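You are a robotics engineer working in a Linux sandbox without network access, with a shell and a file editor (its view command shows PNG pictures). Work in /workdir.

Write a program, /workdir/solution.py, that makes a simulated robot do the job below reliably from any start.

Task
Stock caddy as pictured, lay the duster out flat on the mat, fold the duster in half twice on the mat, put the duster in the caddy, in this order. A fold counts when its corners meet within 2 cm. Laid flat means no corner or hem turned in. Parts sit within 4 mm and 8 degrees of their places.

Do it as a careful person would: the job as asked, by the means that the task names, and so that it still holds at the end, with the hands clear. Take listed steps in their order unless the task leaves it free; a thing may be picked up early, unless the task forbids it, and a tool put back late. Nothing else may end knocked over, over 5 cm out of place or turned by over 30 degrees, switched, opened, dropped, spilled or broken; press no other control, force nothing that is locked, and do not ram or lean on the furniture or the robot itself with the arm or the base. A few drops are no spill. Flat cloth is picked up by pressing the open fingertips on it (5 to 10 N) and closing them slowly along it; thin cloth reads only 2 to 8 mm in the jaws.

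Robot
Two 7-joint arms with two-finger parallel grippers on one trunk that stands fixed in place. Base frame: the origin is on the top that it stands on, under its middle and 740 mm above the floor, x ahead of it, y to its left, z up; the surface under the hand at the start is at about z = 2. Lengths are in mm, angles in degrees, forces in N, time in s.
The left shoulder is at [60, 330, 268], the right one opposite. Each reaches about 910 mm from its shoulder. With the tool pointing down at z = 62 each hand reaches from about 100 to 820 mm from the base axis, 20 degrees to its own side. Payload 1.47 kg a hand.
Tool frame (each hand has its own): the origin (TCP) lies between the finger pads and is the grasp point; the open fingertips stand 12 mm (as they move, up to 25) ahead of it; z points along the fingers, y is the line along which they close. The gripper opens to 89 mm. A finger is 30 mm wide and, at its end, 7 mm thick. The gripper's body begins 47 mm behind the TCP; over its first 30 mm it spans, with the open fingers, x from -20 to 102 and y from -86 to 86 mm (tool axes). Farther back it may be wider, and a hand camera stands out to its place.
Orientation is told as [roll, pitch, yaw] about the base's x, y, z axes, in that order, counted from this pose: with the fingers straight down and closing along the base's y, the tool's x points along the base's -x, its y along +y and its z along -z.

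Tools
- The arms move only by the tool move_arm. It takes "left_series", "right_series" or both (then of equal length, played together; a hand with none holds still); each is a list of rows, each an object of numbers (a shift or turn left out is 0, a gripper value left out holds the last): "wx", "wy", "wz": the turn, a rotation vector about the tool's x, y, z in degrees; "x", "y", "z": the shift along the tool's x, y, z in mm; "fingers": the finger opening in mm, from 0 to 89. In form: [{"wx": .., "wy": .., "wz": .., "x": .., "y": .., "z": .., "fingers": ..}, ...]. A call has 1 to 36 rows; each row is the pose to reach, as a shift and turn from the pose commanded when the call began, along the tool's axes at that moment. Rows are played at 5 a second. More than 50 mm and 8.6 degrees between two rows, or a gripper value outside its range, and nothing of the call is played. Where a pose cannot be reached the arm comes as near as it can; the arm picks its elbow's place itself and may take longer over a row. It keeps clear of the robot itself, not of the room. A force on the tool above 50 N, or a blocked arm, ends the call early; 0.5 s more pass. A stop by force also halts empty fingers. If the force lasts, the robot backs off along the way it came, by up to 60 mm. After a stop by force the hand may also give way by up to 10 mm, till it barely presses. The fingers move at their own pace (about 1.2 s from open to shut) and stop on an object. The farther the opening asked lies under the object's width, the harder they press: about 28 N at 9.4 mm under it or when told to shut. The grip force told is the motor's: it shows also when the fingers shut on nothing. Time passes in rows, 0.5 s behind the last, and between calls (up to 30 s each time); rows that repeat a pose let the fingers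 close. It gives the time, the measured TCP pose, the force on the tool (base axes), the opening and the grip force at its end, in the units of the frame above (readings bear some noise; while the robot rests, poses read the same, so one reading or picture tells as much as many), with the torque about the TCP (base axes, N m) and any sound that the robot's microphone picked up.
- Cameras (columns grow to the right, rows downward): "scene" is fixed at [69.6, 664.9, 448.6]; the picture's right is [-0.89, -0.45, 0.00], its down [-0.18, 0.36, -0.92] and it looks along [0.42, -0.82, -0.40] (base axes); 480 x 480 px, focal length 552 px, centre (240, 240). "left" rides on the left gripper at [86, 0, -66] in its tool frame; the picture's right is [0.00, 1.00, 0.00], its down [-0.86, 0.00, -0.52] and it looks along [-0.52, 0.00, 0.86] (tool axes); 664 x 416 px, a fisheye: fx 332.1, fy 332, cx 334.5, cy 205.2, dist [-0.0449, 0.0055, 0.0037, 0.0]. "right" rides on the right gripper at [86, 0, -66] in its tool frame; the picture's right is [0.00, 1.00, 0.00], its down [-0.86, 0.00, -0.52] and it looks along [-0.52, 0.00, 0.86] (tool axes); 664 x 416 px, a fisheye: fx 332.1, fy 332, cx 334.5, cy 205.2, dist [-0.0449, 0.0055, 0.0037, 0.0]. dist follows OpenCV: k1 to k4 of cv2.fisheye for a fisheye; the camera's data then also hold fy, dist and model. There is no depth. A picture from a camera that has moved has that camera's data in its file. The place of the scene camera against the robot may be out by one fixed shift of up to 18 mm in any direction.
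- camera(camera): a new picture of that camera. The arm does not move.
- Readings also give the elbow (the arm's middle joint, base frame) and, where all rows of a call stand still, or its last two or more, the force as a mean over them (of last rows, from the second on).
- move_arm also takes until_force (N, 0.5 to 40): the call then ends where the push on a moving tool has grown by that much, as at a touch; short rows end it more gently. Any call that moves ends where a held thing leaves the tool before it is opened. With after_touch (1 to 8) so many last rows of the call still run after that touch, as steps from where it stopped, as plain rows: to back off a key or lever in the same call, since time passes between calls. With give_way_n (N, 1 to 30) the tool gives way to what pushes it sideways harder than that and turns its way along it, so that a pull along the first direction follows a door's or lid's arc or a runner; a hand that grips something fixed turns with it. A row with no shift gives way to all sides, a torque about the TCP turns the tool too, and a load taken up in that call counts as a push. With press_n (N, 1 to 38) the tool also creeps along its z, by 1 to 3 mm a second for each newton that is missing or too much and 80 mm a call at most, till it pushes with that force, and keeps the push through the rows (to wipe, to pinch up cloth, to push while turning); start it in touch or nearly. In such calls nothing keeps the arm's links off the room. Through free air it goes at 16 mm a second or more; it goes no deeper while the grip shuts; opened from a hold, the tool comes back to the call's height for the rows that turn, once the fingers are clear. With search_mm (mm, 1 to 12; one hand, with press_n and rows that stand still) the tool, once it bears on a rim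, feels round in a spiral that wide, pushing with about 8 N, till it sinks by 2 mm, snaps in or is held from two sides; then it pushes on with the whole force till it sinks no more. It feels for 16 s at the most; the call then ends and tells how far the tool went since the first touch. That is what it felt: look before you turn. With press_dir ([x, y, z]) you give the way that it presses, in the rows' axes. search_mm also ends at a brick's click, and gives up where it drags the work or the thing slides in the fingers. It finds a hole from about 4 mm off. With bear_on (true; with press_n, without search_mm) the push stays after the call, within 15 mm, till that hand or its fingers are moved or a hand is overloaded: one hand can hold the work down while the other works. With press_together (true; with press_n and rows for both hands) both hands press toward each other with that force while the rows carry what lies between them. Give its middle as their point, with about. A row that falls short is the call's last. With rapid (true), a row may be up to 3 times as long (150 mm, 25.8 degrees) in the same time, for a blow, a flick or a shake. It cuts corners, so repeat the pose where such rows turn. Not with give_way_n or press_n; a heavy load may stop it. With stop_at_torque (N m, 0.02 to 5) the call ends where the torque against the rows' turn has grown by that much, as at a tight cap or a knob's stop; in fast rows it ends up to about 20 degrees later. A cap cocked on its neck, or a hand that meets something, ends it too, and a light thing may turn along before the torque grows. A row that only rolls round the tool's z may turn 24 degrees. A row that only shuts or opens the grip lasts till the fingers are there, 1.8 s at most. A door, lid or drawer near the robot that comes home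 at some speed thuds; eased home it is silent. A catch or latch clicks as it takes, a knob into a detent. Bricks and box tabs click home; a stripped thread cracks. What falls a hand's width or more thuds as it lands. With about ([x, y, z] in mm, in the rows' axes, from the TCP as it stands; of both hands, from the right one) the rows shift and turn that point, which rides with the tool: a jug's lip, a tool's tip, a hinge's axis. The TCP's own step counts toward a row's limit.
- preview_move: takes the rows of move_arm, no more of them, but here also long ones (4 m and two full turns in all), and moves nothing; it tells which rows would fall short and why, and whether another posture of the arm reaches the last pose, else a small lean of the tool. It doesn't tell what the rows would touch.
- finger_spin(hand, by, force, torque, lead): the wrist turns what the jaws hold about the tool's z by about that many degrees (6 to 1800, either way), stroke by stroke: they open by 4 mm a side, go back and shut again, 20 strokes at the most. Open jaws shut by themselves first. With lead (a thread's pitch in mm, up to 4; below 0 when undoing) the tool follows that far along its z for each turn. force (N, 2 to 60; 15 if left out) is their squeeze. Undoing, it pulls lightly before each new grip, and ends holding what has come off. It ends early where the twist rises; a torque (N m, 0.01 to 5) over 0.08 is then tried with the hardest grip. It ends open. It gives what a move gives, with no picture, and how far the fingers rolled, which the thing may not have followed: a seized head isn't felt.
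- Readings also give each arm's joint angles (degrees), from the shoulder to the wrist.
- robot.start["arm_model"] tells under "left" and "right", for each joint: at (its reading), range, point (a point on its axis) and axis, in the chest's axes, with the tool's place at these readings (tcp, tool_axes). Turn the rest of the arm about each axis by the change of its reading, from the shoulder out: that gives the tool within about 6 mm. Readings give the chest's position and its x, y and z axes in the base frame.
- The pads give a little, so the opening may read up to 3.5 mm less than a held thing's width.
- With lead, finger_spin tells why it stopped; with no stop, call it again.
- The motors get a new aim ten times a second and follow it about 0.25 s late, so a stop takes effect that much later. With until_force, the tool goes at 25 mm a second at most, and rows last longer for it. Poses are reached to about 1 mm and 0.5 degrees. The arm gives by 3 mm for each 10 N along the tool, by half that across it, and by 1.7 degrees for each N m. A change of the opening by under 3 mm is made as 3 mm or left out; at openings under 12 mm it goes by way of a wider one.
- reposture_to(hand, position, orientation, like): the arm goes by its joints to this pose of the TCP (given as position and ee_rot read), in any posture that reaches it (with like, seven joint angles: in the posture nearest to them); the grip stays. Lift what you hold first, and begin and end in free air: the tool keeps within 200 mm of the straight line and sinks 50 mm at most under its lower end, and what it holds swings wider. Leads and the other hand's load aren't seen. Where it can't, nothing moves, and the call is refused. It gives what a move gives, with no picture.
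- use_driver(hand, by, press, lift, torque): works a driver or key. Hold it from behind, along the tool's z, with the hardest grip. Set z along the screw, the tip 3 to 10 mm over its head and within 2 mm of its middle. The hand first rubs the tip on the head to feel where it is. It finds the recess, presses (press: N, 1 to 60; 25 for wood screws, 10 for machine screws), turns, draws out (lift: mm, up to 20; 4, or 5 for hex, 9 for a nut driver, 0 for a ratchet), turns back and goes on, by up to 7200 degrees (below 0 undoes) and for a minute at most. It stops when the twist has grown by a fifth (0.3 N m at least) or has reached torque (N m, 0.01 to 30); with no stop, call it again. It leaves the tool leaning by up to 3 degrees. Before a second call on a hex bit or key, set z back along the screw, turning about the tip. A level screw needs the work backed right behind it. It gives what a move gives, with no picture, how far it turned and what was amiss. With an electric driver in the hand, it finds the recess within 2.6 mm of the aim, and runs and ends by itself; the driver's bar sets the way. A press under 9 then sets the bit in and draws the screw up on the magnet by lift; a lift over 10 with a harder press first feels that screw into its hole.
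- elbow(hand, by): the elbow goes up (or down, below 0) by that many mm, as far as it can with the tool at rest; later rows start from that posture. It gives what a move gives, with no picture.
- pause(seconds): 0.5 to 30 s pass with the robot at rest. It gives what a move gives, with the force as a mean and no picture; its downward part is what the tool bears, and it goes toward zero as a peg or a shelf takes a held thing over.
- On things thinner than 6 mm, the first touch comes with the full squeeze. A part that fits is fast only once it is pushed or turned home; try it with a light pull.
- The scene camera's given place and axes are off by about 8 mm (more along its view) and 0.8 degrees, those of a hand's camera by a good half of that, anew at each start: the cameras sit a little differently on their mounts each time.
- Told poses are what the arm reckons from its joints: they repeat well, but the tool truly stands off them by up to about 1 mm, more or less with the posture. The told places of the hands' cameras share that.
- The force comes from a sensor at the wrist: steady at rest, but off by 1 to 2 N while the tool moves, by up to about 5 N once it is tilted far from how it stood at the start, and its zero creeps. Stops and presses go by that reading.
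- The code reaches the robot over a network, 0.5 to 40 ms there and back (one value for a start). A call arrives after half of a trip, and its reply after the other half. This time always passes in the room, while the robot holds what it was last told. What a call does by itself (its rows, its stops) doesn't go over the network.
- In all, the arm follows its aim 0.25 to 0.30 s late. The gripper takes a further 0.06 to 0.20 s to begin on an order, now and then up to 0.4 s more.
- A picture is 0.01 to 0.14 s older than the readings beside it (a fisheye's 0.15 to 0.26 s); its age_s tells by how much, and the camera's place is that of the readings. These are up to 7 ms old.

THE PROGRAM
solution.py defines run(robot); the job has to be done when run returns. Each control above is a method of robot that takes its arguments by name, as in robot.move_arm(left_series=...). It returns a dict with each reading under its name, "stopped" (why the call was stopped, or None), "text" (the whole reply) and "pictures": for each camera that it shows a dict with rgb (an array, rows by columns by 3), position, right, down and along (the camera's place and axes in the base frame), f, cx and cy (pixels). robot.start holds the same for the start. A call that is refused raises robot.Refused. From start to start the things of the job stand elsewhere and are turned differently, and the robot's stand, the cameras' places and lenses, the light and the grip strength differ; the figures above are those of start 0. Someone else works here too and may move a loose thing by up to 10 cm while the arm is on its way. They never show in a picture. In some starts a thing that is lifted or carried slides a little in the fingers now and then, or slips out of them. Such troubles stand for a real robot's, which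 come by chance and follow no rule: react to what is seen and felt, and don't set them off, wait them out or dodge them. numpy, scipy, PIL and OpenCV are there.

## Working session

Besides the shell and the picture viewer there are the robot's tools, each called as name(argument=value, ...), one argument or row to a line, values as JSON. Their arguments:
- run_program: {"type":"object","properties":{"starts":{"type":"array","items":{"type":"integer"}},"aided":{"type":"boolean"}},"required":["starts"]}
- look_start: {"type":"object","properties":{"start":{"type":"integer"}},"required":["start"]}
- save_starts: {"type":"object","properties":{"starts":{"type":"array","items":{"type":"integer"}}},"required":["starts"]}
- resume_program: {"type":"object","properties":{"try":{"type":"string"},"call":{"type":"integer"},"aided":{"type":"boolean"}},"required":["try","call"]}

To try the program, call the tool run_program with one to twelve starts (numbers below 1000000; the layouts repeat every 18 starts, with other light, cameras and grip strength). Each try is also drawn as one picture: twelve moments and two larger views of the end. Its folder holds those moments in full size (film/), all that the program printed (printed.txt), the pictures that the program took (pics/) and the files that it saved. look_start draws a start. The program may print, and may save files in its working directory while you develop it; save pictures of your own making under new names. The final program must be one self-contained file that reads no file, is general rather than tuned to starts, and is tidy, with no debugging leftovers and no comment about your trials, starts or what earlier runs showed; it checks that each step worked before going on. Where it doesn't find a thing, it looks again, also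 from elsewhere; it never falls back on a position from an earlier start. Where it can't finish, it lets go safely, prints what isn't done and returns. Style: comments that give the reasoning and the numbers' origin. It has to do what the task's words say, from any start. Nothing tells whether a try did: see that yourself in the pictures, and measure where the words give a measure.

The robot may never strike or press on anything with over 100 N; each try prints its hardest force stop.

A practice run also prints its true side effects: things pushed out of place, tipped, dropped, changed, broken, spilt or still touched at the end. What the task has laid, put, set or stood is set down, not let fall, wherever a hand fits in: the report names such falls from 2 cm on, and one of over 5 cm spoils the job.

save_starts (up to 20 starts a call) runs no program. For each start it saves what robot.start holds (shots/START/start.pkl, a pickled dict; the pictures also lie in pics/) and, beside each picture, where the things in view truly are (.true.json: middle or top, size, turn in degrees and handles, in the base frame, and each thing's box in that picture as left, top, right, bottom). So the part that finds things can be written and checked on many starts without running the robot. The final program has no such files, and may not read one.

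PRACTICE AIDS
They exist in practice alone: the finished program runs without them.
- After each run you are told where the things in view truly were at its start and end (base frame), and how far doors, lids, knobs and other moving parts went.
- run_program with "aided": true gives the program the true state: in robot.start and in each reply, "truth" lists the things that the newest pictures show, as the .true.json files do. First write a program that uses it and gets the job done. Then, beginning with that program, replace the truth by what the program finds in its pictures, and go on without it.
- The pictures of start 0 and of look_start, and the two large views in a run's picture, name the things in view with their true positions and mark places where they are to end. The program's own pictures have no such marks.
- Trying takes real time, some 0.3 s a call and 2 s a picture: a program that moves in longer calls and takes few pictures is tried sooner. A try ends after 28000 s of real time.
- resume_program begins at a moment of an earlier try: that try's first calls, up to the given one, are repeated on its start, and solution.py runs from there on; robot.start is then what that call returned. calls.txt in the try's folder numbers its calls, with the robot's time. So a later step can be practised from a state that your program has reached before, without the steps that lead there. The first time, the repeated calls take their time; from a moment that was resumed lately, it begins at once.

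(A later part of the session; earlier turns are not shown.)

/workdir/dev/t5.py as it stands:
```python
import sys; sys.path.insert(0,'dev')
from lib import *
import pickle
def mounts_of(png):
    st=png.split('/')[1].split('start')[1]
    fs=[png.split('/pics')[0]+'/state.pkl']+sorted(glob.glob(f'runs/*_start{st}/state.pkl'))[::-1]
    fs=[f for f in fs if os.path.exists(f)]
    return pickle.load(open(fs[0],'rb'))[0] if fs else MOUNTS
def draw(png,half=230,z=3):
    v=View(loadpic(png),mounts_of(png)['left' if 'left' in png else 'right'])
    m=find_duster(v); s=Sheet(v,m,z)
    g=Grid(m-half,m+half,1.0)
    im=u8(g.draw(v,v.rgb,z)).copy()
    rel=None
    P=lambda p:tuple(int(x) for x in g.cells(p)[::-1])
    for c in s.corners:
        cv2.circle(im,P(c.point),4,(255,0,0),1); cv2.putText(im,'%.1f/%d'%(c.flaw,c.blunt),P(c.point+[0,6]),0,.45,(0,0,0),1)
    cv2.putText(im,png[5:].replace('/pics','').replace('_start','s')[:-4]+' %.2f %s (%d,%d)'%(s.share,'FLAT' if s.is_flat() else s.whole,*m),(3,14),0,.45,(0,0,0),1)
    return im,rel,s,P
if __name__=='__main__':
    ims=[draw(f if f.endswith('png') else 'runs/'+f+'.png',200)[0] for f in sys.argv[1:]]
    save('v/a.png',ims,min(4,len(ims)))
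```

```bash
cd /workdir && cat dev/p6_*.py
```

```text
# ---------------------------------------------------------------------------------------------
# Stocking the caddy
# ---------------------------------------------------------------------------------------------

CARRY_Z = 150.0   # a carried item's foot passes 30 mm over the tallest item in the caddy
JAW_PLAY = 18.0   # the jaws come down this much wider than the item
GOOD_FIT = 0.42   # the overlap from which a sighting counts; true ones reach 0.5 to 0.9
HOLE_DEPTH = CADDY_TOP - CADDY_FLOOR


class HemmedIn(Trouble):
    """An item has too little room round it."""


class Stocker:
    """Brings each item to its hole. The right hand does it; the left passes on what is too far."""

    def __init__(self, bench, views):
        self.bench, self.arms = bench, bench.arms
        self.filled = set()
        self.seen = {}
        self.note(views)

    def floor(self, point):
        return MAT_Z if (np.abs(self.bench.mat.local(point)) < MAT_SIZE / 2).all() else 0.0

    def open_table(self, point):
        """Whether a loose item can be there: not in the leaflet, which shows look-alikes, nor in the holes."""
        x, y = self.bench.mat.local(point)
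        in_leaflet = x > LEAFLET_FOOT and self.bench.leaflet[0] < y < self.bench.leaflet[1] - 20
        in_holes = (np.abs(self.bench.caddy.local(point)) < (35, 115)).all()
        in_reach = min(self.arms.radius(h, point) for h in HANDS) < FARTHEST + 100
        return x < WALL and in_reach and not in_leaflet and not in_holes

    def loose(self):
        return [item for item in ITEMS if item.hole not in self.filled]

    def note(self, views):
        """Take the best sighting of each loose item in these views; gives the items seen."""
        found = {item: find_item(views, item, self.open_table, self.floor) for item in self.loose()}
        fresh = {item: seen for item, seen in found.items() if seen.score > GOOD_FIT}
        for item,s in found.items(): logitem(self.arms,item,s)  #DBG
        self.seen.update(fresh)
        return fresh

    def search(self, item):
        """Look over the table from several sides; true as soon as the item shows."""
        self.seen.pop(item, None)
        for hand, aside, yaw in (("right", (60, 60), -270), ("left", (60, 620), 270), ("left", (-20, 380), 20),
                                 ("left", (220, 400), 180), ("right", (60, -60), -180), ("right", (40, -240), -90)):
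            self.bench.park(other(hand))
            goal = camera_pose(at_height(self.bench.mat.world(aside), 400.0), yaw, 8.0)
            try:
                self.bench.travel(hand, goal, TRAVEL_Z, fingers=OPEN)
            except Trouble as why:
                print(f"Looking from where the hand got to: {why}")
            if item in self.note([self.bench.look(hand)]):
                return True
        return False

    def lies(self, item):
        return self.seen[item].axis[2] < 0.5

    def grasp_pose(self, item, foot, yaw):
        return Pose(foot + UP * grasp_height(item), yaw)

    def grasps(self, item):
        """The poses that take the item: a standing one from any side, a lying one across its axis."""
        foot, axis, _ = self.seen[item]
        if not self.lies(item):
            return [self.grasp_pose(item, foot, yaw) for yaw in range(0, 360, 10)]
        middle = foot + 0.4 * item.height * axis
        z = self.floor(middle) + 4 + tip_reach(item.width)
        return [Pose(at_height(middle, z), heading(axis) + side) for side in (0, 180)]

    def clearance(self, item, pose):
        """The room that the open hand has at a pose, from the furniture and the other items."""
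        points = hand_points(pose, item.width + JAW_PLAY)
        return min([self.bench.room(points),
                    *(room_from(points, near, *seen[:2]) for near, seen in self.seen.items() if near != item)])

    def plan_grasp(self, item, hovering):
        """The hand and the pose that take the item with most room. A hand that hovers over it is preferred."""
        options = []
        for hand in HANDS:
            for pose in (self.arms.unwound(hand, grasp) for grasp in self.grasps(item)):
                here = hand == hovering and abs(pose.yaw - self.arms.aim[hand].yaw) < 5 + 15 * self.lies(item)
                farthest = FARTHEST + (15 if hand == "left" else -25) + 15 * here
                wrist = self.arms.wrist(hand, pose.position, pose.yaw)
                if NEAREST < self.arms.radius(hand, pose.position) < farthest and wrist < WRIST_RANGE:
                    room = self.clearance(item, pose)
                    # More than 15 mm of room is of no use; then the right hand, which saves passing
                    # the item on, and a yaw near the one at the caddy decide.
                    merit = min(room, 15.0) + 8 * (hand == "right") + 11 * (here and room > 3)
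                    merit -= abs(abs(pose.yaw) - 240) / 100 + max(wrist - 140, 0) / 5
                    options.append((merit, room, here, hand, pose))
        _, room, here, hand, pose = max(options, key=lambda option: option[0], default=(0, -99, False, None, None))
        if room < -3:
            raise HemmedIn(f"no hand can get at the {item.name}")
        return hand, pose, here and dist(pose.position[:2], self.arms.aim[hand].position[:2]) < 15

    def hover(self, item):
        """Bring a hand over the item until a look from there confirms the grasp; gives both."""
        hovering = None
        for _ in range(6):
            if item not in self.seen and not self.search(item):
                raise Trouble(f"the {item.name} was not found")
            hand, grasp, confirmed = self.plan_grasp(item, hovering)
            log('plan',item.name,hand,round(grasp.yaw),'room %.0f'%self.clearance(item,grasp),confirmed)  #DBG
            if confirmed:
                return hand, grasp
            self.bench.park(other(hand))
            self.bench.move(hand, grasp.at_z(max(i.height for i in ITEMS) + 42), fingers=OPEN)
            hovering = hand
            if item not in self.note([self.bench.look(hand)]):
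                hovering = None
                del self.seen[item]
        raise Trouble(f"the {item.name} is not where it seems to be")

    def holds(self, hand, item):
        return abs(self.arms.opening(hand) - item.width) < 0.3 * item.width and self.arms.squeeze(hand) > 3

    def take(self, hand, item, grasp):
        """Come down along the fingers, feeling for anything in the way, and shut them on the item."""
        arms, back = self.arms, -grasp.axes[:, 2]
        above = grasp.moved(back * (arms.aim[hand].position[2] - grasp.position[2]) / back[2])
        del self.seen[item]
        arms.go(hand, above, fingers=item.width + JAW_PLAY)
        if arms.follow({hand: [grasp]}, step=5.0, until_force=6.0):
            arms.set_fingers([hand], item.width - 14)
        show(arms,hand,'shut')  #DBG
        if not self.holds(hand, item):
            raise Trouble(f"the fingers missed the {item.name}")

    def carry(self, hand, item, goal):
        """Lift the item and bring it over a goal, a grasp pose."""
        above = goal.moved(UP * CARRY_Z)
        self.bench.move(hand, above, above.position[2], step=35.0)
        if not self.holds(hand, item):
            raise Trouble(f"the {item.name} slipped out")

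    def set_down(self, hand, item, goal):
        """Lower the item till it touches; it may have slid down in the fingers, so the last 25 mm are felt."""
        self.arms.go(hand, goal.moved(UP * 25), step=30.0)
        self.arms.follow({hand: [goal.moved(UP * -15)]}, step=5.0, until_force=3.0)
        show(self.arms,hand,'set down')  #DBG
        self.let_go(hand, item)

    def let_go(self, hand, item):
        self.arms.set_fingers([hand], item.width + JAW_PLAY)
        now = self.arms.aim[hand]
        clear = now.moved(-80 * now.axes[:, 2])
        self.arms.go(hand, clear, clear.at_z(max(clear.position[2], 165.0)))

    def free_spot(self, item, spots):
        """The first of these places on the mat with no other item near."""
        places = [at_height(self.bench.mat.world(spot), MAT_Z) for spot in spots]
        return max(places, key=lambda place: min(
            [130.0, *(dist(place, seen.foot) for near, seen in self.seen.items() if near != item)]))

    def stand(self, hand, item):
        """Stand the item on the mat, where both hands have room, to be gripped afresh."""
        foot = self.free_spot(item, ((50, 110), (-40, 130), (50, 20)))
        goals = [self.arms.unwound(hand, self.grasp_pose(item, foot, yaw)) for yaw in range(0, 360, 10)]
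        goal = min(goals, key=lambda pose: abs(pose.yaw - self.arms.aim[hand].yaw) + 30 * max(
            25 - min(self.clearance(item, pose), self.arms.ease(hand, pose)), 0))
        self.carry(hand, item, goal)
        # If it has turned in the jaws, the hand leans so that the item stands upright all the same.
        tool = self.arms.aim[hand]
        held = ItemFit(self.bench.look(hand), item).held(tool)
        upright = turn(np.degrees(np.arccos(min(held.axis[2], 1.0))) * unit(np.cross(held.axis, UP)))
        log('stand',item.name,held)  #DBG
        self.set_down(hand, item, Pose.from_axes(foot + upright @ (tool.position - held.foot), upright @ tool.axes))
        self.seen[item] = Sighting(foot, UP, 1.0)

    def ready_to_raise(self, item):
        """Whether a lying item is on the mat's middle with its top to the left."""
        foot, axis, _ = self.seen[item]
        return abs(wrap(heading(axis) - 90)) < 25 and (np.abs(self.bench.mat.local(foot) - (50, 0)) < 70).all()

    def lay_ready(self, hand, item, grasp):
        """Take a lying item straight from above and lay it where there is room to raise it."""
        foot, axis, _ = self.seen[item]
        place = self.free_spot(item, ((60, 40), (20, 10), (100, 10)))
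        goal = Pose(at_height(place, grasp.position[2] - self.floor(grasp.position) + MAT_Z),
                    grasp.yaw + 90 - heading(axis))
        self.take(hand, item, grasp)
        self.carry(hand, item, goal)
        self.set_down(hand, item, goal)
        along = np.array([0.0, 1.0, 0.0])
        self.seen[item] = Sighting(place + UP * item.width / 2 - 0.4 * item.height * along, along, 1.0)

    def raise_up(self, item):
        """Take a lying item with the hand leaning 50 degrees over its top; a quarter turn then stands it up."""
        foot, axis, _ = self.seen[item]
        height = 0.7 * item.grip + 12
        # The leaning finger's lowest corner is 19 mm under the pad's middle, which is 11 mm ahead of the TCP.
        pad = at_height(foot + height * axis, MAT_Z + 22)
        grasp = Pose(pad, heading(axis), lean_toward(-axis, 50))
        grasp = grasp.moved(-11 * grasp.axes[:, 2])
        self.bench.park("left")
        self.bench.move("right", grasp.moved(-70 * grasp.axes[:, 2]), fingers=item.width + JAW_PLAY)
        self.take("right", item, grasp)
        upright = turn(90 * np.cross(axis, UP))
        place = at_height(foot, MAT_Z)
        goal = Pose.from_axes(place + upright @ (grasp.position - foot), upright @ grasp.axes)
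        self.arms.go("right", grasp.moved(UP * 90), goal.moved(UP * 60), step=25.0)
        self.set_down("right", item, goal)
        self.seen[item] = Sighting(place, UP, 1.0)

    def check_caddy(self, view, caddy):
        """Correct a guess at the caddy's place by the rims of its empty holes; false if they are not there."""
        for reach in (4.0, 2.0):
            rims = hole_rims(view, caddy, reach, self.filled)
            if len(rims[1]) < 14:
                return False
            # Two holes or fewer tell the caddy's turn less well than it is known already.
            free = 3 if len(set(rims[1])) > 2 else 2
            fit = least_squares(lambda p: softened(off_hole_rims(view, rims, Frame(*p, *caddy[free:])), 0.3),
                                caddy[:free])
            caddy = Frame(*fit.x, *caddy[free:])
        log('caddy',np.array(caddy)-self.bench.caddy,len(rims[1]),round(np.median(np.abs(fit.fun)),2))  #DBG
        if np.median(np.abs(fit.fun)) > 0.4:
            return False
        self.bench.caddy = caddy
        return True

    def seat_pose(self, item):
        """The jaws close across the row of holes, and the camera is on the side of the empty ones."""
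        caddy = self.bench.caddy
        return self.grasp_pose(item, at_height(hole_places(caddy)[item.hole], CADDY_FLOOR), caddy.angle + 90)

    def over_hole(self, item):
        """Hold the item over its hole, wherever the caddy now is; gives the view from there."""
        for _ in range(3):
            self.carry("right", item, self.seat_pose(item))
            view = self.bench.look("right")
            if self.check_caddy(view, self.bench.caddy):
                return view
            self.bench.relocate_caddy()
        raise Trouble("the caddy's holes were not found")

    def insert(self, item):
        """Lower the item into its hole; false if it has shifted in the jaws or keeps landing on the rim."""
        arms = self.arms
        held = ItemFit(self.over_hole(item), item).held(arms.aim["right"])
        if dist(held.foot, arms.aim["right"].position - UP * grasp_height(item)) > 5:
            log('SHIFTED',item.name,held)  #DBG
            return False
        seat = self.seat_pose(item)
        # The last 50 mm over the rim are felt, since a slide straight down hardly shows on some items.
        arms.go("right", seat.moved(UP * (HOLE_DEPTH + 50)), step=30.0)
        for _ in range(6):
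            arms.call("pause", seconds=0.5)
            idle = arms.torque("right")
            arms.follow({"right": [seat.moved(UP * -6)]}, step=5.0, until_force=4.0)
            show(arms,'right','touch %s'%(arms.pose('right').position-seat.position).round(1))  #DBG
            # The holes are only 1.5 mm wider than the items: a light push gets a foot past the edge.
            for _ in range(7):
                before = arms.pose("right").position[2]
                if before > seat.position[2] + 2:
                    arms.press({"right": [{"z": 0.0}] * 4}, 5.0)
                    show(arms,'right','push %s %s'%((arms.pose('right').position-seat.position).round(1),arms.torque('right')-idle))  #DBG
                if arms.pose("right").position[2] > before - 2:
                    break
            if not self.holds("right", item):
                raise Trouble(f"the {item.name} slipped out")
            if arms.pose("right").position[2] < seat.position[2] + HOLE_DEPTH / 2:
                self.let_go("right", item)
                return True
            # The torque tells on which side the foot stands on the rim; the hole is on the other.
            aside = unit(np.cross(arms.torque("right") - idle, UP))
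            arms.go("right", arms.aim["right"].moved(UP * 7))
            seat = seat.moved(1.2 * aside)
            arms.go("right", seat.at_z(arms.aim["right"].position[2]))
        return False

    def seated(self, item):
        """Whether the item shows in its hole, or at least nowhere else."""
        hole = at_height(hole_places(self.bench.caddy)[item.hole], CADDY_FLOOR)
        seen = ItemFit(self.bench.look("right"), item).refine(lambda p: (at_height(p, CADDY_FLOOR), UP), hole[:2], (3, 3))
        log('seated',item.name,(seen.foot-hole).round(1),round(seen.score,2),(truth(self.arms,item.name) or {}).get('centre'))  #DBG
        if (seen.score > 0.25 and dist(seen.foot, hole) < 8) or not self.search(item):
            self.seen[item] = Sighting(hole, UP, 1.0)
            return True
        return False

    def advance(self, item):
        """Bring the item one step nearer to its hole."""
        hand, grasp = self.hover(item)
        if not self.lies(item):
            self.take(hand, item, grasp)
            if hand == "left" or not self.insert(item):
                self.stand(hand, item)
            elif self.seated(item):
                self.filled.add(item.hole)
        elif self.ready_to_raise(item):
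            self.raise_up(item)
        else:
            self.lay_ready(hand, item, grasp)

    def free_hands(self, item):
        """After a mishap: set down what is still held, and rise clear."""
        for hand in HANDS:
            now = self.arms.aim[hand]
            if self.holds(hand, item):
                try:
                    self.stand(hand, item)
                except Trouble:
                    self.set_down(hand, item, self.arms.aim[hand].at_z(grasp_height(item)))
            elif now.position[2] < 150:
                self.let_go(hand, item)

    def stock(self):
        """An item needs two steps at most when all goes well, and two more after a fall."""
        for item in ITEMS * 3:
            for _ in range(7):
                if item.hole in self.filled:
                    break
                try:
                    self.advance(item)
                except HemmedIn as why:
                    print(f"Taking the others first: {why}")
                    break
                except Trouble as why:
                    print(f"Trying again: {why}")
                    log('TROUBLE',why)  #DBG
                    self.free_hands(item)
                    if item not in self.seen and not self.search(item):
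                        break
        if self.loose():
            raise Trouble("not in the caddy: " + ", ".join(item.name for item in self.loose()))
```

```bash
cd /workdir && python3 dev/cs.py 059_start1 059_start2 059_start3 059_start5 059_start10 059_start12 2>&1 | cut -c1-900; cat dev/cs.py; cat dev/d4.py; cat dev/states.py
```

```text
== 059_start1
=.26@229 TRAIL [2.7] =.33@264 Pf:A48/C53 [2.7,3.1] =.30@326 Pn:D29/C31 [2.1,2.1] =.90@383 S2 =.96@413 Pm:D33/C31 [2.3,2.3] =.87@477 S3 =.96@515 DRAW =.96@542 S0 =.98@578 FOLD [2.3,2.3] =.49@633{4,14} 1[1,1]0.971 FOLD [2.7,8.8] [6.3,4.0] =.25@730{9,6,7,10,4,13} 2[1,2]0.984 STOW [6.3] =.24@788{12,27,17,18,12,14} 2[-0,5]0.928 DONE
== 059_start2
=.24@244 TRAIL [7.2] =.35@295 Pn:B37/C43 [2.0,5.6] =.73@370 Pf:B32/A33 [5.2,1.6] =.79@438 S0- Pm:C23/D21 [2.0,4.8] =.77@503 S3 =.82@536 Pf:A34/D32 [2.4,0.0] [6.8] =.76@624 S0- Pn:B33/C28 [2.4,5.2] =.86@685 S2 =.95@720 Pm:B33/C33 [2.4,2.4] =.88@782 S3 =.96@817 DRAW =.97@844 FOLD [2.4,2.4] =.49@897{16,6} 1[-2,2]0.981 FOLD [4.4,5.2] =.25@954{5,16,15,5,3,19} 2[3,4]0.972 STOW [6.0] =.23@1017{13,16,19,19,7,22} 2[1,6]0.887 DONE
== 059_start3
=.24@259 TRAIL [8.0] =.32@306 Pn:B36/C39 [2.5,2.1] =.55@368 Pf:D31/C34 [2.5,2.5] =.94@422 S0 =.98@455 Pm:A33/B31 [2.5,2.1] =.81@518 S3 =.88@564 DRAW =.99@583 FOLD [2.5,2.5] =.49@639{3,5} 1[-1,-2]0.992 FOLD [5.5,4.8] =.26@696{4,8,10,12,12,12} 2[2,9]0.955 STOW [3.6] =.23@751{9,26,12,29,35,7} 2[-5,4]0.924 DONE
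== 059_start5
=.23@264 TRAIL [4.9] =.42@305 Pf:B32/A32 [1.9,0.8] [4.9] =.68@396 Pm:C34/D30 [2.3,4.9] =.87@453 S3 =.95@492 DRAW =.95@520 S3- S0 =.96@552 FOLD [2.3,2.3] =.48@603{3,1} 1[-1,-5]0.985 FOLD [3.4,6.8] [6.5] [7.2] [7.6] !the middle line could not be p =.44@719{2,4} 1[1,-21]0.954 REDO =.45@722 TRAIL [7.2] =.29@755 Pf:/ [2.3,7.6] =.33@815 Pn:D24C31/A36 [5.3,4.2] =.42@879 Pf:C32/A26 [1.5,1.5] [2.7,4.6] =.36@975 Pn:D25B40/A45 [3.0,4.9] =.67@1042 Pf:C23/B32 [4.6,4.6] =.68@1103 Pn:D31/A17 [2.3,4.9] =.80@1165 S2 =.91@1195 Pm:C38/B38 [1.9,1.9] =.84@1251 S3 =.93@1293 DRAW =.96@1320 S2 =.96@1353 S1 =.98@1388 FOLD [3.4,4.9] =.46@1450{4,11} 1[-2,2]0.939 FOLD [5.3,5.3] [4.6] =.26@1537{4,22,20,27,24,24} 2[7,9]0.918 STOW [3.4] =.26@1590{28,14,12,30,19,19} 2[7,7]0.939 DONE
== 059_start10
=.25@290 TRAIL [6.1] =.37@333 Pn:C31/D34A50 [3.2,6.1] =.66@396 Pf:B31/A33 [5.1,2.4] =.89@462 S0 =.95@499 Pm:C28/D31 [2.4,2.4] =.86@563 S3 =.97@605 DRAW =.97@624 FOLD [2.4,2.4] =.48@681{2,6} 1[-1,-2]0.982 FOLD [4.5,4.8] [6.7] [6.4] =.26@789{8,18,10,9,16,10} 2[2,9]0.947 STOW [8.0] =.26@852{5,31,23,4,9,28} 2[7,7]0.933 DONE
== 059_start12
=.23@248 TRAIL [6.0] =.32@285 Pn:B34C38/D27 [0.0,2.9] [8.3] =.40@373 Pf:/A34 [1.3,2.3] [3.6] =.42@457 Pn:C46/D35 [7.5,2.3] =.65@521 Pf:B33/A33 [7.3,2.3] =.83@588 S0 =.86@622 Pm:C33/D30 [2.1,2.9] !the duster slipped out =.85@697 Pm:C26/D40 [7.5,2.3] =.75@769 S3 =.88@803 S2 =.89@831 DRAW =.88@860 S2 =.90@886 DRAW =.90@911 DRAW =.90@934 S2 =.93@968 S1 =.97@998 S3- S0 =.96@1027 Pm:A45/D40 [2.1,2.1] =.88@1086 S3 =.94@1126 DRAW =.96@1152 S1 =.99@1189 FOLD [2.3,2.3] =.49@1242{4,10} 1[-2,2]0.987 FOLD [4.7,6.5] =.27@1297{12,35,3,40,35,10} 2[5,20]0.894 REDO =.27@1301 TRAIL [2.3] =.28@1334 Pn:D55/A7 [2.1,9.9] =.50@1401 Pf:C32/B51 [1.6,2.3] =.80@1464 S0- Pm:D33/A18 [2.3,2.3] =.81@1525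 S3 =.89@1564 DRAW =.92@1591 S2 =.93@1626 S1- S3- S0 =.95@1662 DRAW =.95@1686 S2 =.95@1718 S1- S3- S0 =.96@1756 DRAW =.96@1780 S2 =.96@1810 S1 =.95@1846 S3 =.96@1885 S0 =.97@1916 Pm:B39/A40 [7.3,2.3] =.87@1988 S3 =.96@2
# one-line-per-action summary of the cloth part of logs
import sys,re,os
for r in sys.argv[1:]:
    L=open(f'runs/{r}/log.txt',errors='ignore').read(); L=L[L.find('STOCKED'):].split('\n'); out=[]; print('==',r)
    for i,l in enumerate(L):
        l=re.sub(r'^\[ *\d+\] ','',l)
        if l.startswith('LOOK'):
            m=re.search(r'LOOK ([\d.]+) t (\d+)',l); out.append('=%s@%s'%(m[1][1:] if m[1][0]=='0' else m[1],m[2]))
            d=re.search(r'AB (\d+) DC (\d+) AD (\d+) BC (\d+) AC (\d+) BD (\d+)',l)
            if d and i+2<len(L) and 'PACK' in L[i+2]: out[-1]+='{%s}'%','.join(x for x in d.groups() if int(x)<90)
        elif l.startswith('PAIR'): out.append('P'+re.search(r'course (-?\d+)',l)[1].replace('-90','m').replace('180','n').replace('0','f')+':'+'/'.join(x.replace(' ','') for x in re.findall(r"'([A-D\d ]*)'\)",l)))
        elif l.startswith('pinched'): out.append(re.search(r'\[.*?\]',l)[0].replace(' ',''))
        elif l.startswith('STRETCH'): out.append('S'+l[8]+('-' if 'None' in l else ''))
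        elif l.startswith(('TRAIL','DRAW','FOLD','STOW','REDO','DONE','CRASH')): out.append(l.split()[0]+('-' if 'None' in l[:12] else ''))
        elif l.startswith('TROUBLE'): out.append('!'+l[8:38])
        elif l.startswith('  PACK'): out.append(l[6:].replace(' ','').replace('.]',']').replace('.',',',1))
    print(' '.join(out))
def drive(robot):
    b=resumed(robot,4); a=b.arms; f=Folder(b)
    s=f.lay_flat(np.array([380.,-62])); log('FLAT',a.reading['t'])
    s=f.fold_once(s); log('FOLDED1',a.reading['t'],s.size)
    s=f.fold_again(s); log('FOLDED2',a.reading['t'],s.size)
    s=f.stow(s); log('STOWED',a.reading['t'],s.size,b.caddy.local(s.box[:2])-TRAY_MIDDLE)
    for h in HANDS: b.park(h)
import glob,pickle
S={0:({'left':[4.2,-1.46,1.71,-.18,.27,.17],'right':[7.41,3.21,3.9,-.55,-.43,.15]},(347,-150,0),(410,-484,0))}
for f in sorted(glob.glob('/workdir/runs/*/state.pkl')):
    st=int(f.split('start')[1].split('/')[0])
    if st==0: continue
    m,a,c=pickle.load(open(f,'rb'))
    S[st]=({h:[round(float(x),3) for x in v] for h,v in m.items()},tuple(round(float(x),2) for x in a),tuple(round(float(x),2) for x in c))
print('STATES =',S)
```

```bash
cd /workdir && ls runs | tr '\n' ' ' | sed 's/_start/:/g' | cut -c1-3000; echo; for r in 055 056 057 058; do for d in runs/${r}_*; do echo $d; head -3 $d/calls.txt | cut -c1-150; tail -1 $d/calls.txt | cut -c1-150; tail -2 $d/log.txt | cut -c1-200; done; done; grep -l -i "edge" dev/c*.py dev/e*.py dev/old*
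```

```text
002:1 003:0 004:0 005:0 005:1 005:9 006:0 006:1 006:12 006:2 006:3 006:4 006:8 006:9 007:0 008:0 008:4 009:0 010:0 011:0 012:0 013:0 014:0 015:0 016:0 017:0 018:0 019:0 020:0 021:0 022:0 023:0 024:0 025:0 026:0 027:0 028:0 029:0 030:0 031:0 032:0 033:0 034:0 035:0 036:0 037:0 038:0 039:0 040:0 041:0 042:0 043:0 044:1 044:9 045:1 046:9 047:2 047:4 047:7 047:8 048:2 048:4 048:7 048:8 049:10 049:11 049:12 049:3 049:4 049:5 049:6 049:9 050:5 051:11 052:11 053:11 054:0 054:2 054:4 054:6 054:8 054:9 055:4 056:4 057:4 058:4 059:1 059:10 059:11 059:12 059:13 059:2 059:3 059:5 059:6 059:7 059:8 059:9 

runs/055_start4
1 1.1 s move_arm
2 4.4 s move_arm
3 5.5 s pause
327 699.0 s camera
[1510] LOOK 0.94 t 699 [[226,-97,3],[466,-95,7],[498,-365,8],[225,-374,4]] AB 277 DC 272 AD 240 BC 273 AC 382 BD 369 top 29 0.94 open 88.8 0.0
[1510]     False [269. 266. 237. 271.] [ 7. 29. 12.  7.] 19.1 [ 357. -234.    2.] [270. 278.] [0.4, 0.6, 0.7, 1.9]
runs/056_start4
1 1.1 s move_arm
2 4.4 s move_arm
3 5.5 s pause
327 697.0 s camera
[  71] LOOK 0.83 t 697 [[243,76,1],[419,-4,1],[519,-197,8],[246,-201,5]] AB 277 DC 217 AD 193 BC 273 AC 388 BD 262 top 28 0.84 open 88.3 0.0
[  71]     False [269. 246. 182. 271.] [  2. 137.   4.   3.] 74.1 [380. -61.   1.] [271. 274.] [0.4, 0.6, 0.6]
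runs/057_start4
1 1.1 s move_arm
2 4.4 s move_arm
3 5.5 s pause
355 753.0 s move_arm
[ 384] None
[ 398] level2 t 753 [[340,154,414],[333,113,178],[364,-150,194],[330,-125,413]] AB 279 DC 265 AD 240 BC 223 AC 376 BD 334 top 437 0.12 open 1.9 2.7
runs/058_start4
1 1.1 s move_arm
2 4.4 s move_arm
3 5.5 s pause
433 962.1 s move_arm
[1094]     False [131. 134. 127. 128.] [ 7.  9. 10. 11.] 7.2 SSSS [ 289. -595.    2.] [141. 137.] [0.7, 1.4, 1.7, 1.8]
[1094] STOWED 959.8 [141.16 137.29] [ -0.22 -20.65]
dev/c19.py
dev/old_p9.txt
dev/old_p9b.txt
dev/old_q0.txt
```

```bash
cd /workdir && python3 dev/f2.py 059_start1 059_start3 059_start2 2>&1 | cut -c1-260; cat dev/f2.py | head -30
```

```text
== start1 (7, [{l:([339,-108,28],270),r:([340,-233,28],90)
   LOOK0.49 [[480,-233,3],[208,-226,7],[202,-239,7],[477,-236,3]] 
   d[2.7,8.8] [[465,-234,4],[223,-231,4],[222,-239,5],[458,-238,3]]  2.3 8.0
   d[6.3,4.0] [[452,-236,3],[235,-237,4],[235,-241,5],[448,-238,4]]  3.1 4.0
   hung3 [[285,-265,38],[267,-257,42],[268,-264,47],[284,-266,42]]  3.1 4.0
   LOOK0.25 [[334,-266,5],[333,-260,8],[334,-266,9],[343,-268,5]] 
== start3 (11 [{l:([293,-45,27],269),r:([292,-159,28],89)
   LOOK0.49 [[155,-169,2],[432,-169,2],[428,-171,3],[153,-169,4]] 
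   d[5.5,4.8] [[169,-168,2],[418,-159,2],[412,-161,4],[169,-168,4]]  3.6 4.8
   hung3 [[220,-214,23],[239,-205,23],[238,-207,29],[220,-215,30]]  3.2 4.8
   LOOK0.26 [[267,-214,2],[270,-204,3],[277,-207,2],[270,-216,4]] 
== start2 (11 [{l:([291,-44,28],270),r:([293,-157,28],90)
   LOOK0.49 [[433,-161,7],[421,-165,16],[154,-169,4],[160,-168,2]] 
   d[4.4,5.2] [[415,-164,8],[398,-169,16],[172,-171,4],[173,-170,2]]  4.4 4.8
   hung3 [[237,-215,25],[237,-226,42],[216,-218,30],[215,-212,25]]  4.4 4.8
   LOOK0.25 [[271,-217,2],[285,-221,2],[269,-219,4],[267,-215,3]] 
# the second folds in logs
import sys,re
for r in sys.argv[1:]:
    L=[re.sub(r'^\[ *\d+\] ','',l) for l in open(f'runs/{r}/log.txt',errors='ignore').read().split('\n')]
    for i,l in enumerate(L):
        if l.startswith('FOLD') and ', 90, ' in l[:50]:
            print('==',r[4:],l[5:8],re.sub(r'[ \']','',l[l.find('[{'):l.find('}, {')]))
            j=i-1
            while not L[j].startswith('LOOK'): j-=1
            for m in [L[j]]+L[i+1:]:
                if m.startswith(('LOOK','pinched','hung3')):
                    print('  ',m.split(' t ')[0].replace(' ','')[-10:],re.search(r'\[\[.*\]\]',m)[0],m.split('open')[1] if not m.startswith('LOOK') else '')
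                    if m.startswith('LOOK') and m is not L[j]: break
```

```bash
cd /workdir && python3 dev/cs.py 059_start6 059_start7 059_start8 059_start9 059_start13 2>&1 | cut -c1-1700; cat dev/t13.py dev/looks.py
```

```text
== 059_start6
=.24@233 TRAIL [6.8] =.45@274 Pf:/A40 [2.3,5.3] =.65@334 Pm:C35/B31 [2.3,1.9] [8.7] =.86@410 S3 =.94@450 Pm:D27/C31 [1.9,0.0] [2.3] =.86@527 S3 =.95@567 DRAW =.97@595 FOLD [2.3,2.3] =.49@650{9,20} 1[1,5]0.961 FOLD [7.2,2.3] [6.1,3.4] [9.1] =.27@763{20,18,21,16,29,23} 2[10,10]0.933 STOW [9.5] =.24@817{49,30,20,54,38,62} 2[4,9]0.862 2[4,9]0.862 REDO =.24@820 TRAIL [7.6] =.31@872 Pn:C42/B36 [1.9,1.5] [5.7] =.47@966 Pf:C41/B47 [1.9,1.5] [5.3] =.48@1051 Pn:/ [3.0,6.1] =.50@1111 Pf:D30/B36 [5.7,6.8] =.42@1170 Pn:/ [1.9,6.5] [5.3] =.44@1248 Pf:C25D29/B36 [4.9,2.3] =.53@1314 Pn:D29/C28A34 [2.3,2.3] =.89@1371 S2 =.95@1400 Pm:D31/A33 [2.3,2.3] CRASH
== 059_start7
=.23@214 TRAIL [4.0] =.39@249 Pn:B38/C27 [3.2,4.4] =.55@312 Pn:B32/C25 [2.8,8.4] =.82@370 S2 =.94@403 Pf:A34/D33 [2.4,2.4] =.92@465 S0 =.97@502 Pm:B32/C31 [2.4,2.4] =.80@557 S3 =.88@589 S1 =.88@630 DRAW =.97@650 FOLD [2.4,2.4] =.49@706{16,9} 1[-1,3]0.973 FOLD [7.2,2.4] [10.0] [10.4] [10.0] !the middle line could not be p =.43@810{30,7} 1[9,-25]0.882 REDO =.44@813 TRAIL [2.0] =.47@847 Pn:A11/B14 [2.8,2.4] =.78@919 S2 =.87@950 Pf:D21/C31 [0.0,2.0] [10.4] =.79@1035 S0 =.88@1070 Pm:A19/B15 [5.6,2.0] =.79@1142 S3 =.90@1172 S0 =.91@1202 S1 =.91@1238 S2 =.92@1272 Pm:A41/B26 [2.4,2.4] =.89@1330 S3 =.98@1371 S0 =.98@1401 S1 =.99@1440 S2 =.98@1473 Pm:A41/B27 [2.4,2.4] =.88@1532 S3 =.98@1567 S0 =.98@1597 S1 =.98@1634 S2 =.98@1669 Pm:A41/B27 [2.4,2.4] =.88@1732 S3 =.99@1767 S0 =.98@1797 S1 =.98@1833 S2 =.98@1867 Pm:A41/B27 [2.4,2.4] =.89@1932 S3 =.98@1967 S0 =.98@1996 S1 =.99@2034 S2 =.98@2068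 Pm:A41/B27 [2.4,2.4] CRASH
== 059_start8
=.22@195 TRAIL [5.1] =.27@248 Pf:D32/A38 [3.7,7.5] =.44@320 Pn:D35/C59 [1.7,5.4] =.73@394 Pf:A32/ [2.4,2.0] =.83@451 S0- Pm:D32/C35 [2.4,2.4] =.83@515 S3 =.89@548 Pf:A32/B32 [2.4,1.7] !the duster slipped out CRASH
== 059_start9
=.25@221 TRAIL [7.9] =.47@268 Pn:B33/C57 [2.3,3.6] =.71@328 Pf:B33/A32 [2.0,1.7] =.83@391 S0 =.88@429 Pm:C25/D20 [5.6,7.6] =.83@489 S3 =.87@531 S1 =.95@570 DRAW =.94@597 DRAW =.94@621 DRAW =.94@644 S0 =.95@675 S1- S3- S2- Pf:A32/D7 [1.7,5.9] [2.0,5.3] =.87@763 S0 =.95@806 Pm:B33/C32 [2.3,2.0] =.87@868 S3 =.96@912 DRAW =.97@939 S1- S2- S0 =.96@969 DRAW =.97@995 DRAW =.97@1019 S1- S0 =.97@1045 S2- S3- Pf:D10/C35 [7.9,2.3] !left and right hand did not ar =.70@1094 Pf:A38/ [2.3,5.9] =.60@1166 Pn:B17/C39 [5.3,2.3] CRASH
== 059_start13
=.22@720 TRAIL [6.7] =.27@762 Pn:B32/C56 [2.4,6.7] [6.4] =.62@905 Pf:B30/A32 [1.9,2.4] =.82@968 S0- Pm:C20/D8 [7.7,7.7] =.77@1028 S3 =.83@1069 Pf:B31/A34 [2.4,2.4] =.76@1140 S0- Pm:C18/D20 [2.9,8.3] =.66@1198 Pf:B21/A23 [3.2,8.3] =.63@1257 Pm:C14/D21 [3.2,7.2] =.65@1321 Pf:B18/A20 [6.7,3.2] CRASH
# zoomed, contrast-stretched top views of given pictures
import sys; sys.path.insert(0,'dev')
from t5 import *
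ims=[]
H=int(os.environ.get('H',150)); Z=float(os.environ.get('Z',8)); K=float(os.environ.get('K',0.6))
for png in sys.argv[1:]:
    v=View(loadpic(png),mounts_of(png)['left' if 'left' in png else 'right'])
    m=find_duster(v); g=Grid(m-H,m+H,K); im=g.draw(v,v.rgb,Z)
    y=im[...,0]+im[...,1]; s=g.draw(v,duster_mask(v),Z)>.5; lo,hi=np.percentile(y[s],(0.5,99.5))
    out=np.where(s[...,None],np.clip((y-lo)/(hi-lo),0,1)[...,None]*[1,1,.6],im*.6)
    ims.append(u8(out))
save('v/a.png',ims,int(os.environ.get('N',3)))
# picture file of the LOOK at given times: looks.py run t1 t2 ...
import sys,re,glob
run=sys.argv[1]; C=[float(l.split()[1]) for l in open(f'runs/{run}/calls.txt') if 'camera' in l]
P=sorted(glob.glob(f'runs/{run}/pics/*.png'),key=lambda p:int(p.split('/')[-1].split('_')[0]))[-len(C):]
print(*[P[min(range(len(C)),key=lambda k:abs(C[k]-float(t)))] for t in sys.argv[2:]])
```

```bash
cd /workdir && H=175 K=1.05 Z=3 N=4 python3 dev/t13.py $(python3 dev/looks.py 059_start7 1371 1440) $(python3 dev/looks.py 059_start9 429 570 939 1045) $(python3 dev/looks.py 059_start13 968 1069 1140) $(python3 dev/looks.py 059_start8 451 548) $(python3 dev/looks.py 059_start12 622); grep -A1 "LOOK" runs/059_start7/log.txt | grep -A1 -E "t (1371|1440) " | cut -c1-220;  grep -A1 "LOOK" runs/059_start9/log.txt | grep -A1 -E "t (939|1045) " | cut -c1-220
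```

```text
[3837] LOOK 0.98 t 1371 [[193,-157,5],[212,119,1],[481,102,1],[459,-156,2]] AB 266 DC 270 AD 277 BC 259 AC 387 BD 370 top 8 0.99 open 88.8 0.0
[3837]     False [253. 264. 270. 274.] [16. 12.  8.  1.] 9.5 .SSS [338. -26.  -3.] [276. 273.] [0.5, 0.5, 1.2, 1.3]
--
[3946] LOOK 0.99 t 1440 [[228,-128,5],[230,149,1],[507,148,1],[490,-115,2]] AB 262 DC 277 AD 277 BC 264 AC 392 BD 371 top 8 0.98 open 88.8 0.0
[3946]     False [256. 271. 270. 272.] [18.  4.  4.  2.] 9.9 .SSS [366.  10.  -0.] [275. 273.] [0.5, 0.5, 0.5, 1.2]
[2578] LOOK 0.97 t 939 [[134,-31,2],[367,-48,12],[410,-304,2],[134,-302,2]] AB 271 DC 260 AD 234 BC 276 AC 388 BD 345 top 23 0.96 open 88.8 0.0
[2578]     False [267. 237. 265. 271.] [ 6. 40.  9. 12.] 23.7 S.SS [ 270. -168.    1.] [276. 277.] [0.7, 1.0, 1.3, 3.1]
--
[2767] LOOK 0.97 t 1045 [[169,-14,1],[413,-63,5],[405,-325,2],[131,-285,2]] AB 274 DC 262 AD 249 BC 277 AC 390 BD 359 top 12 0.97 open 88.8 0.0
[2767]     False [269. 252. 267. 271.] [ 3. 23.  8.  7.] 13.1 S.SS [ 285. -168.   -8.] [275. 275.] [0.8, 0.9, 1.2, 4.0]
```

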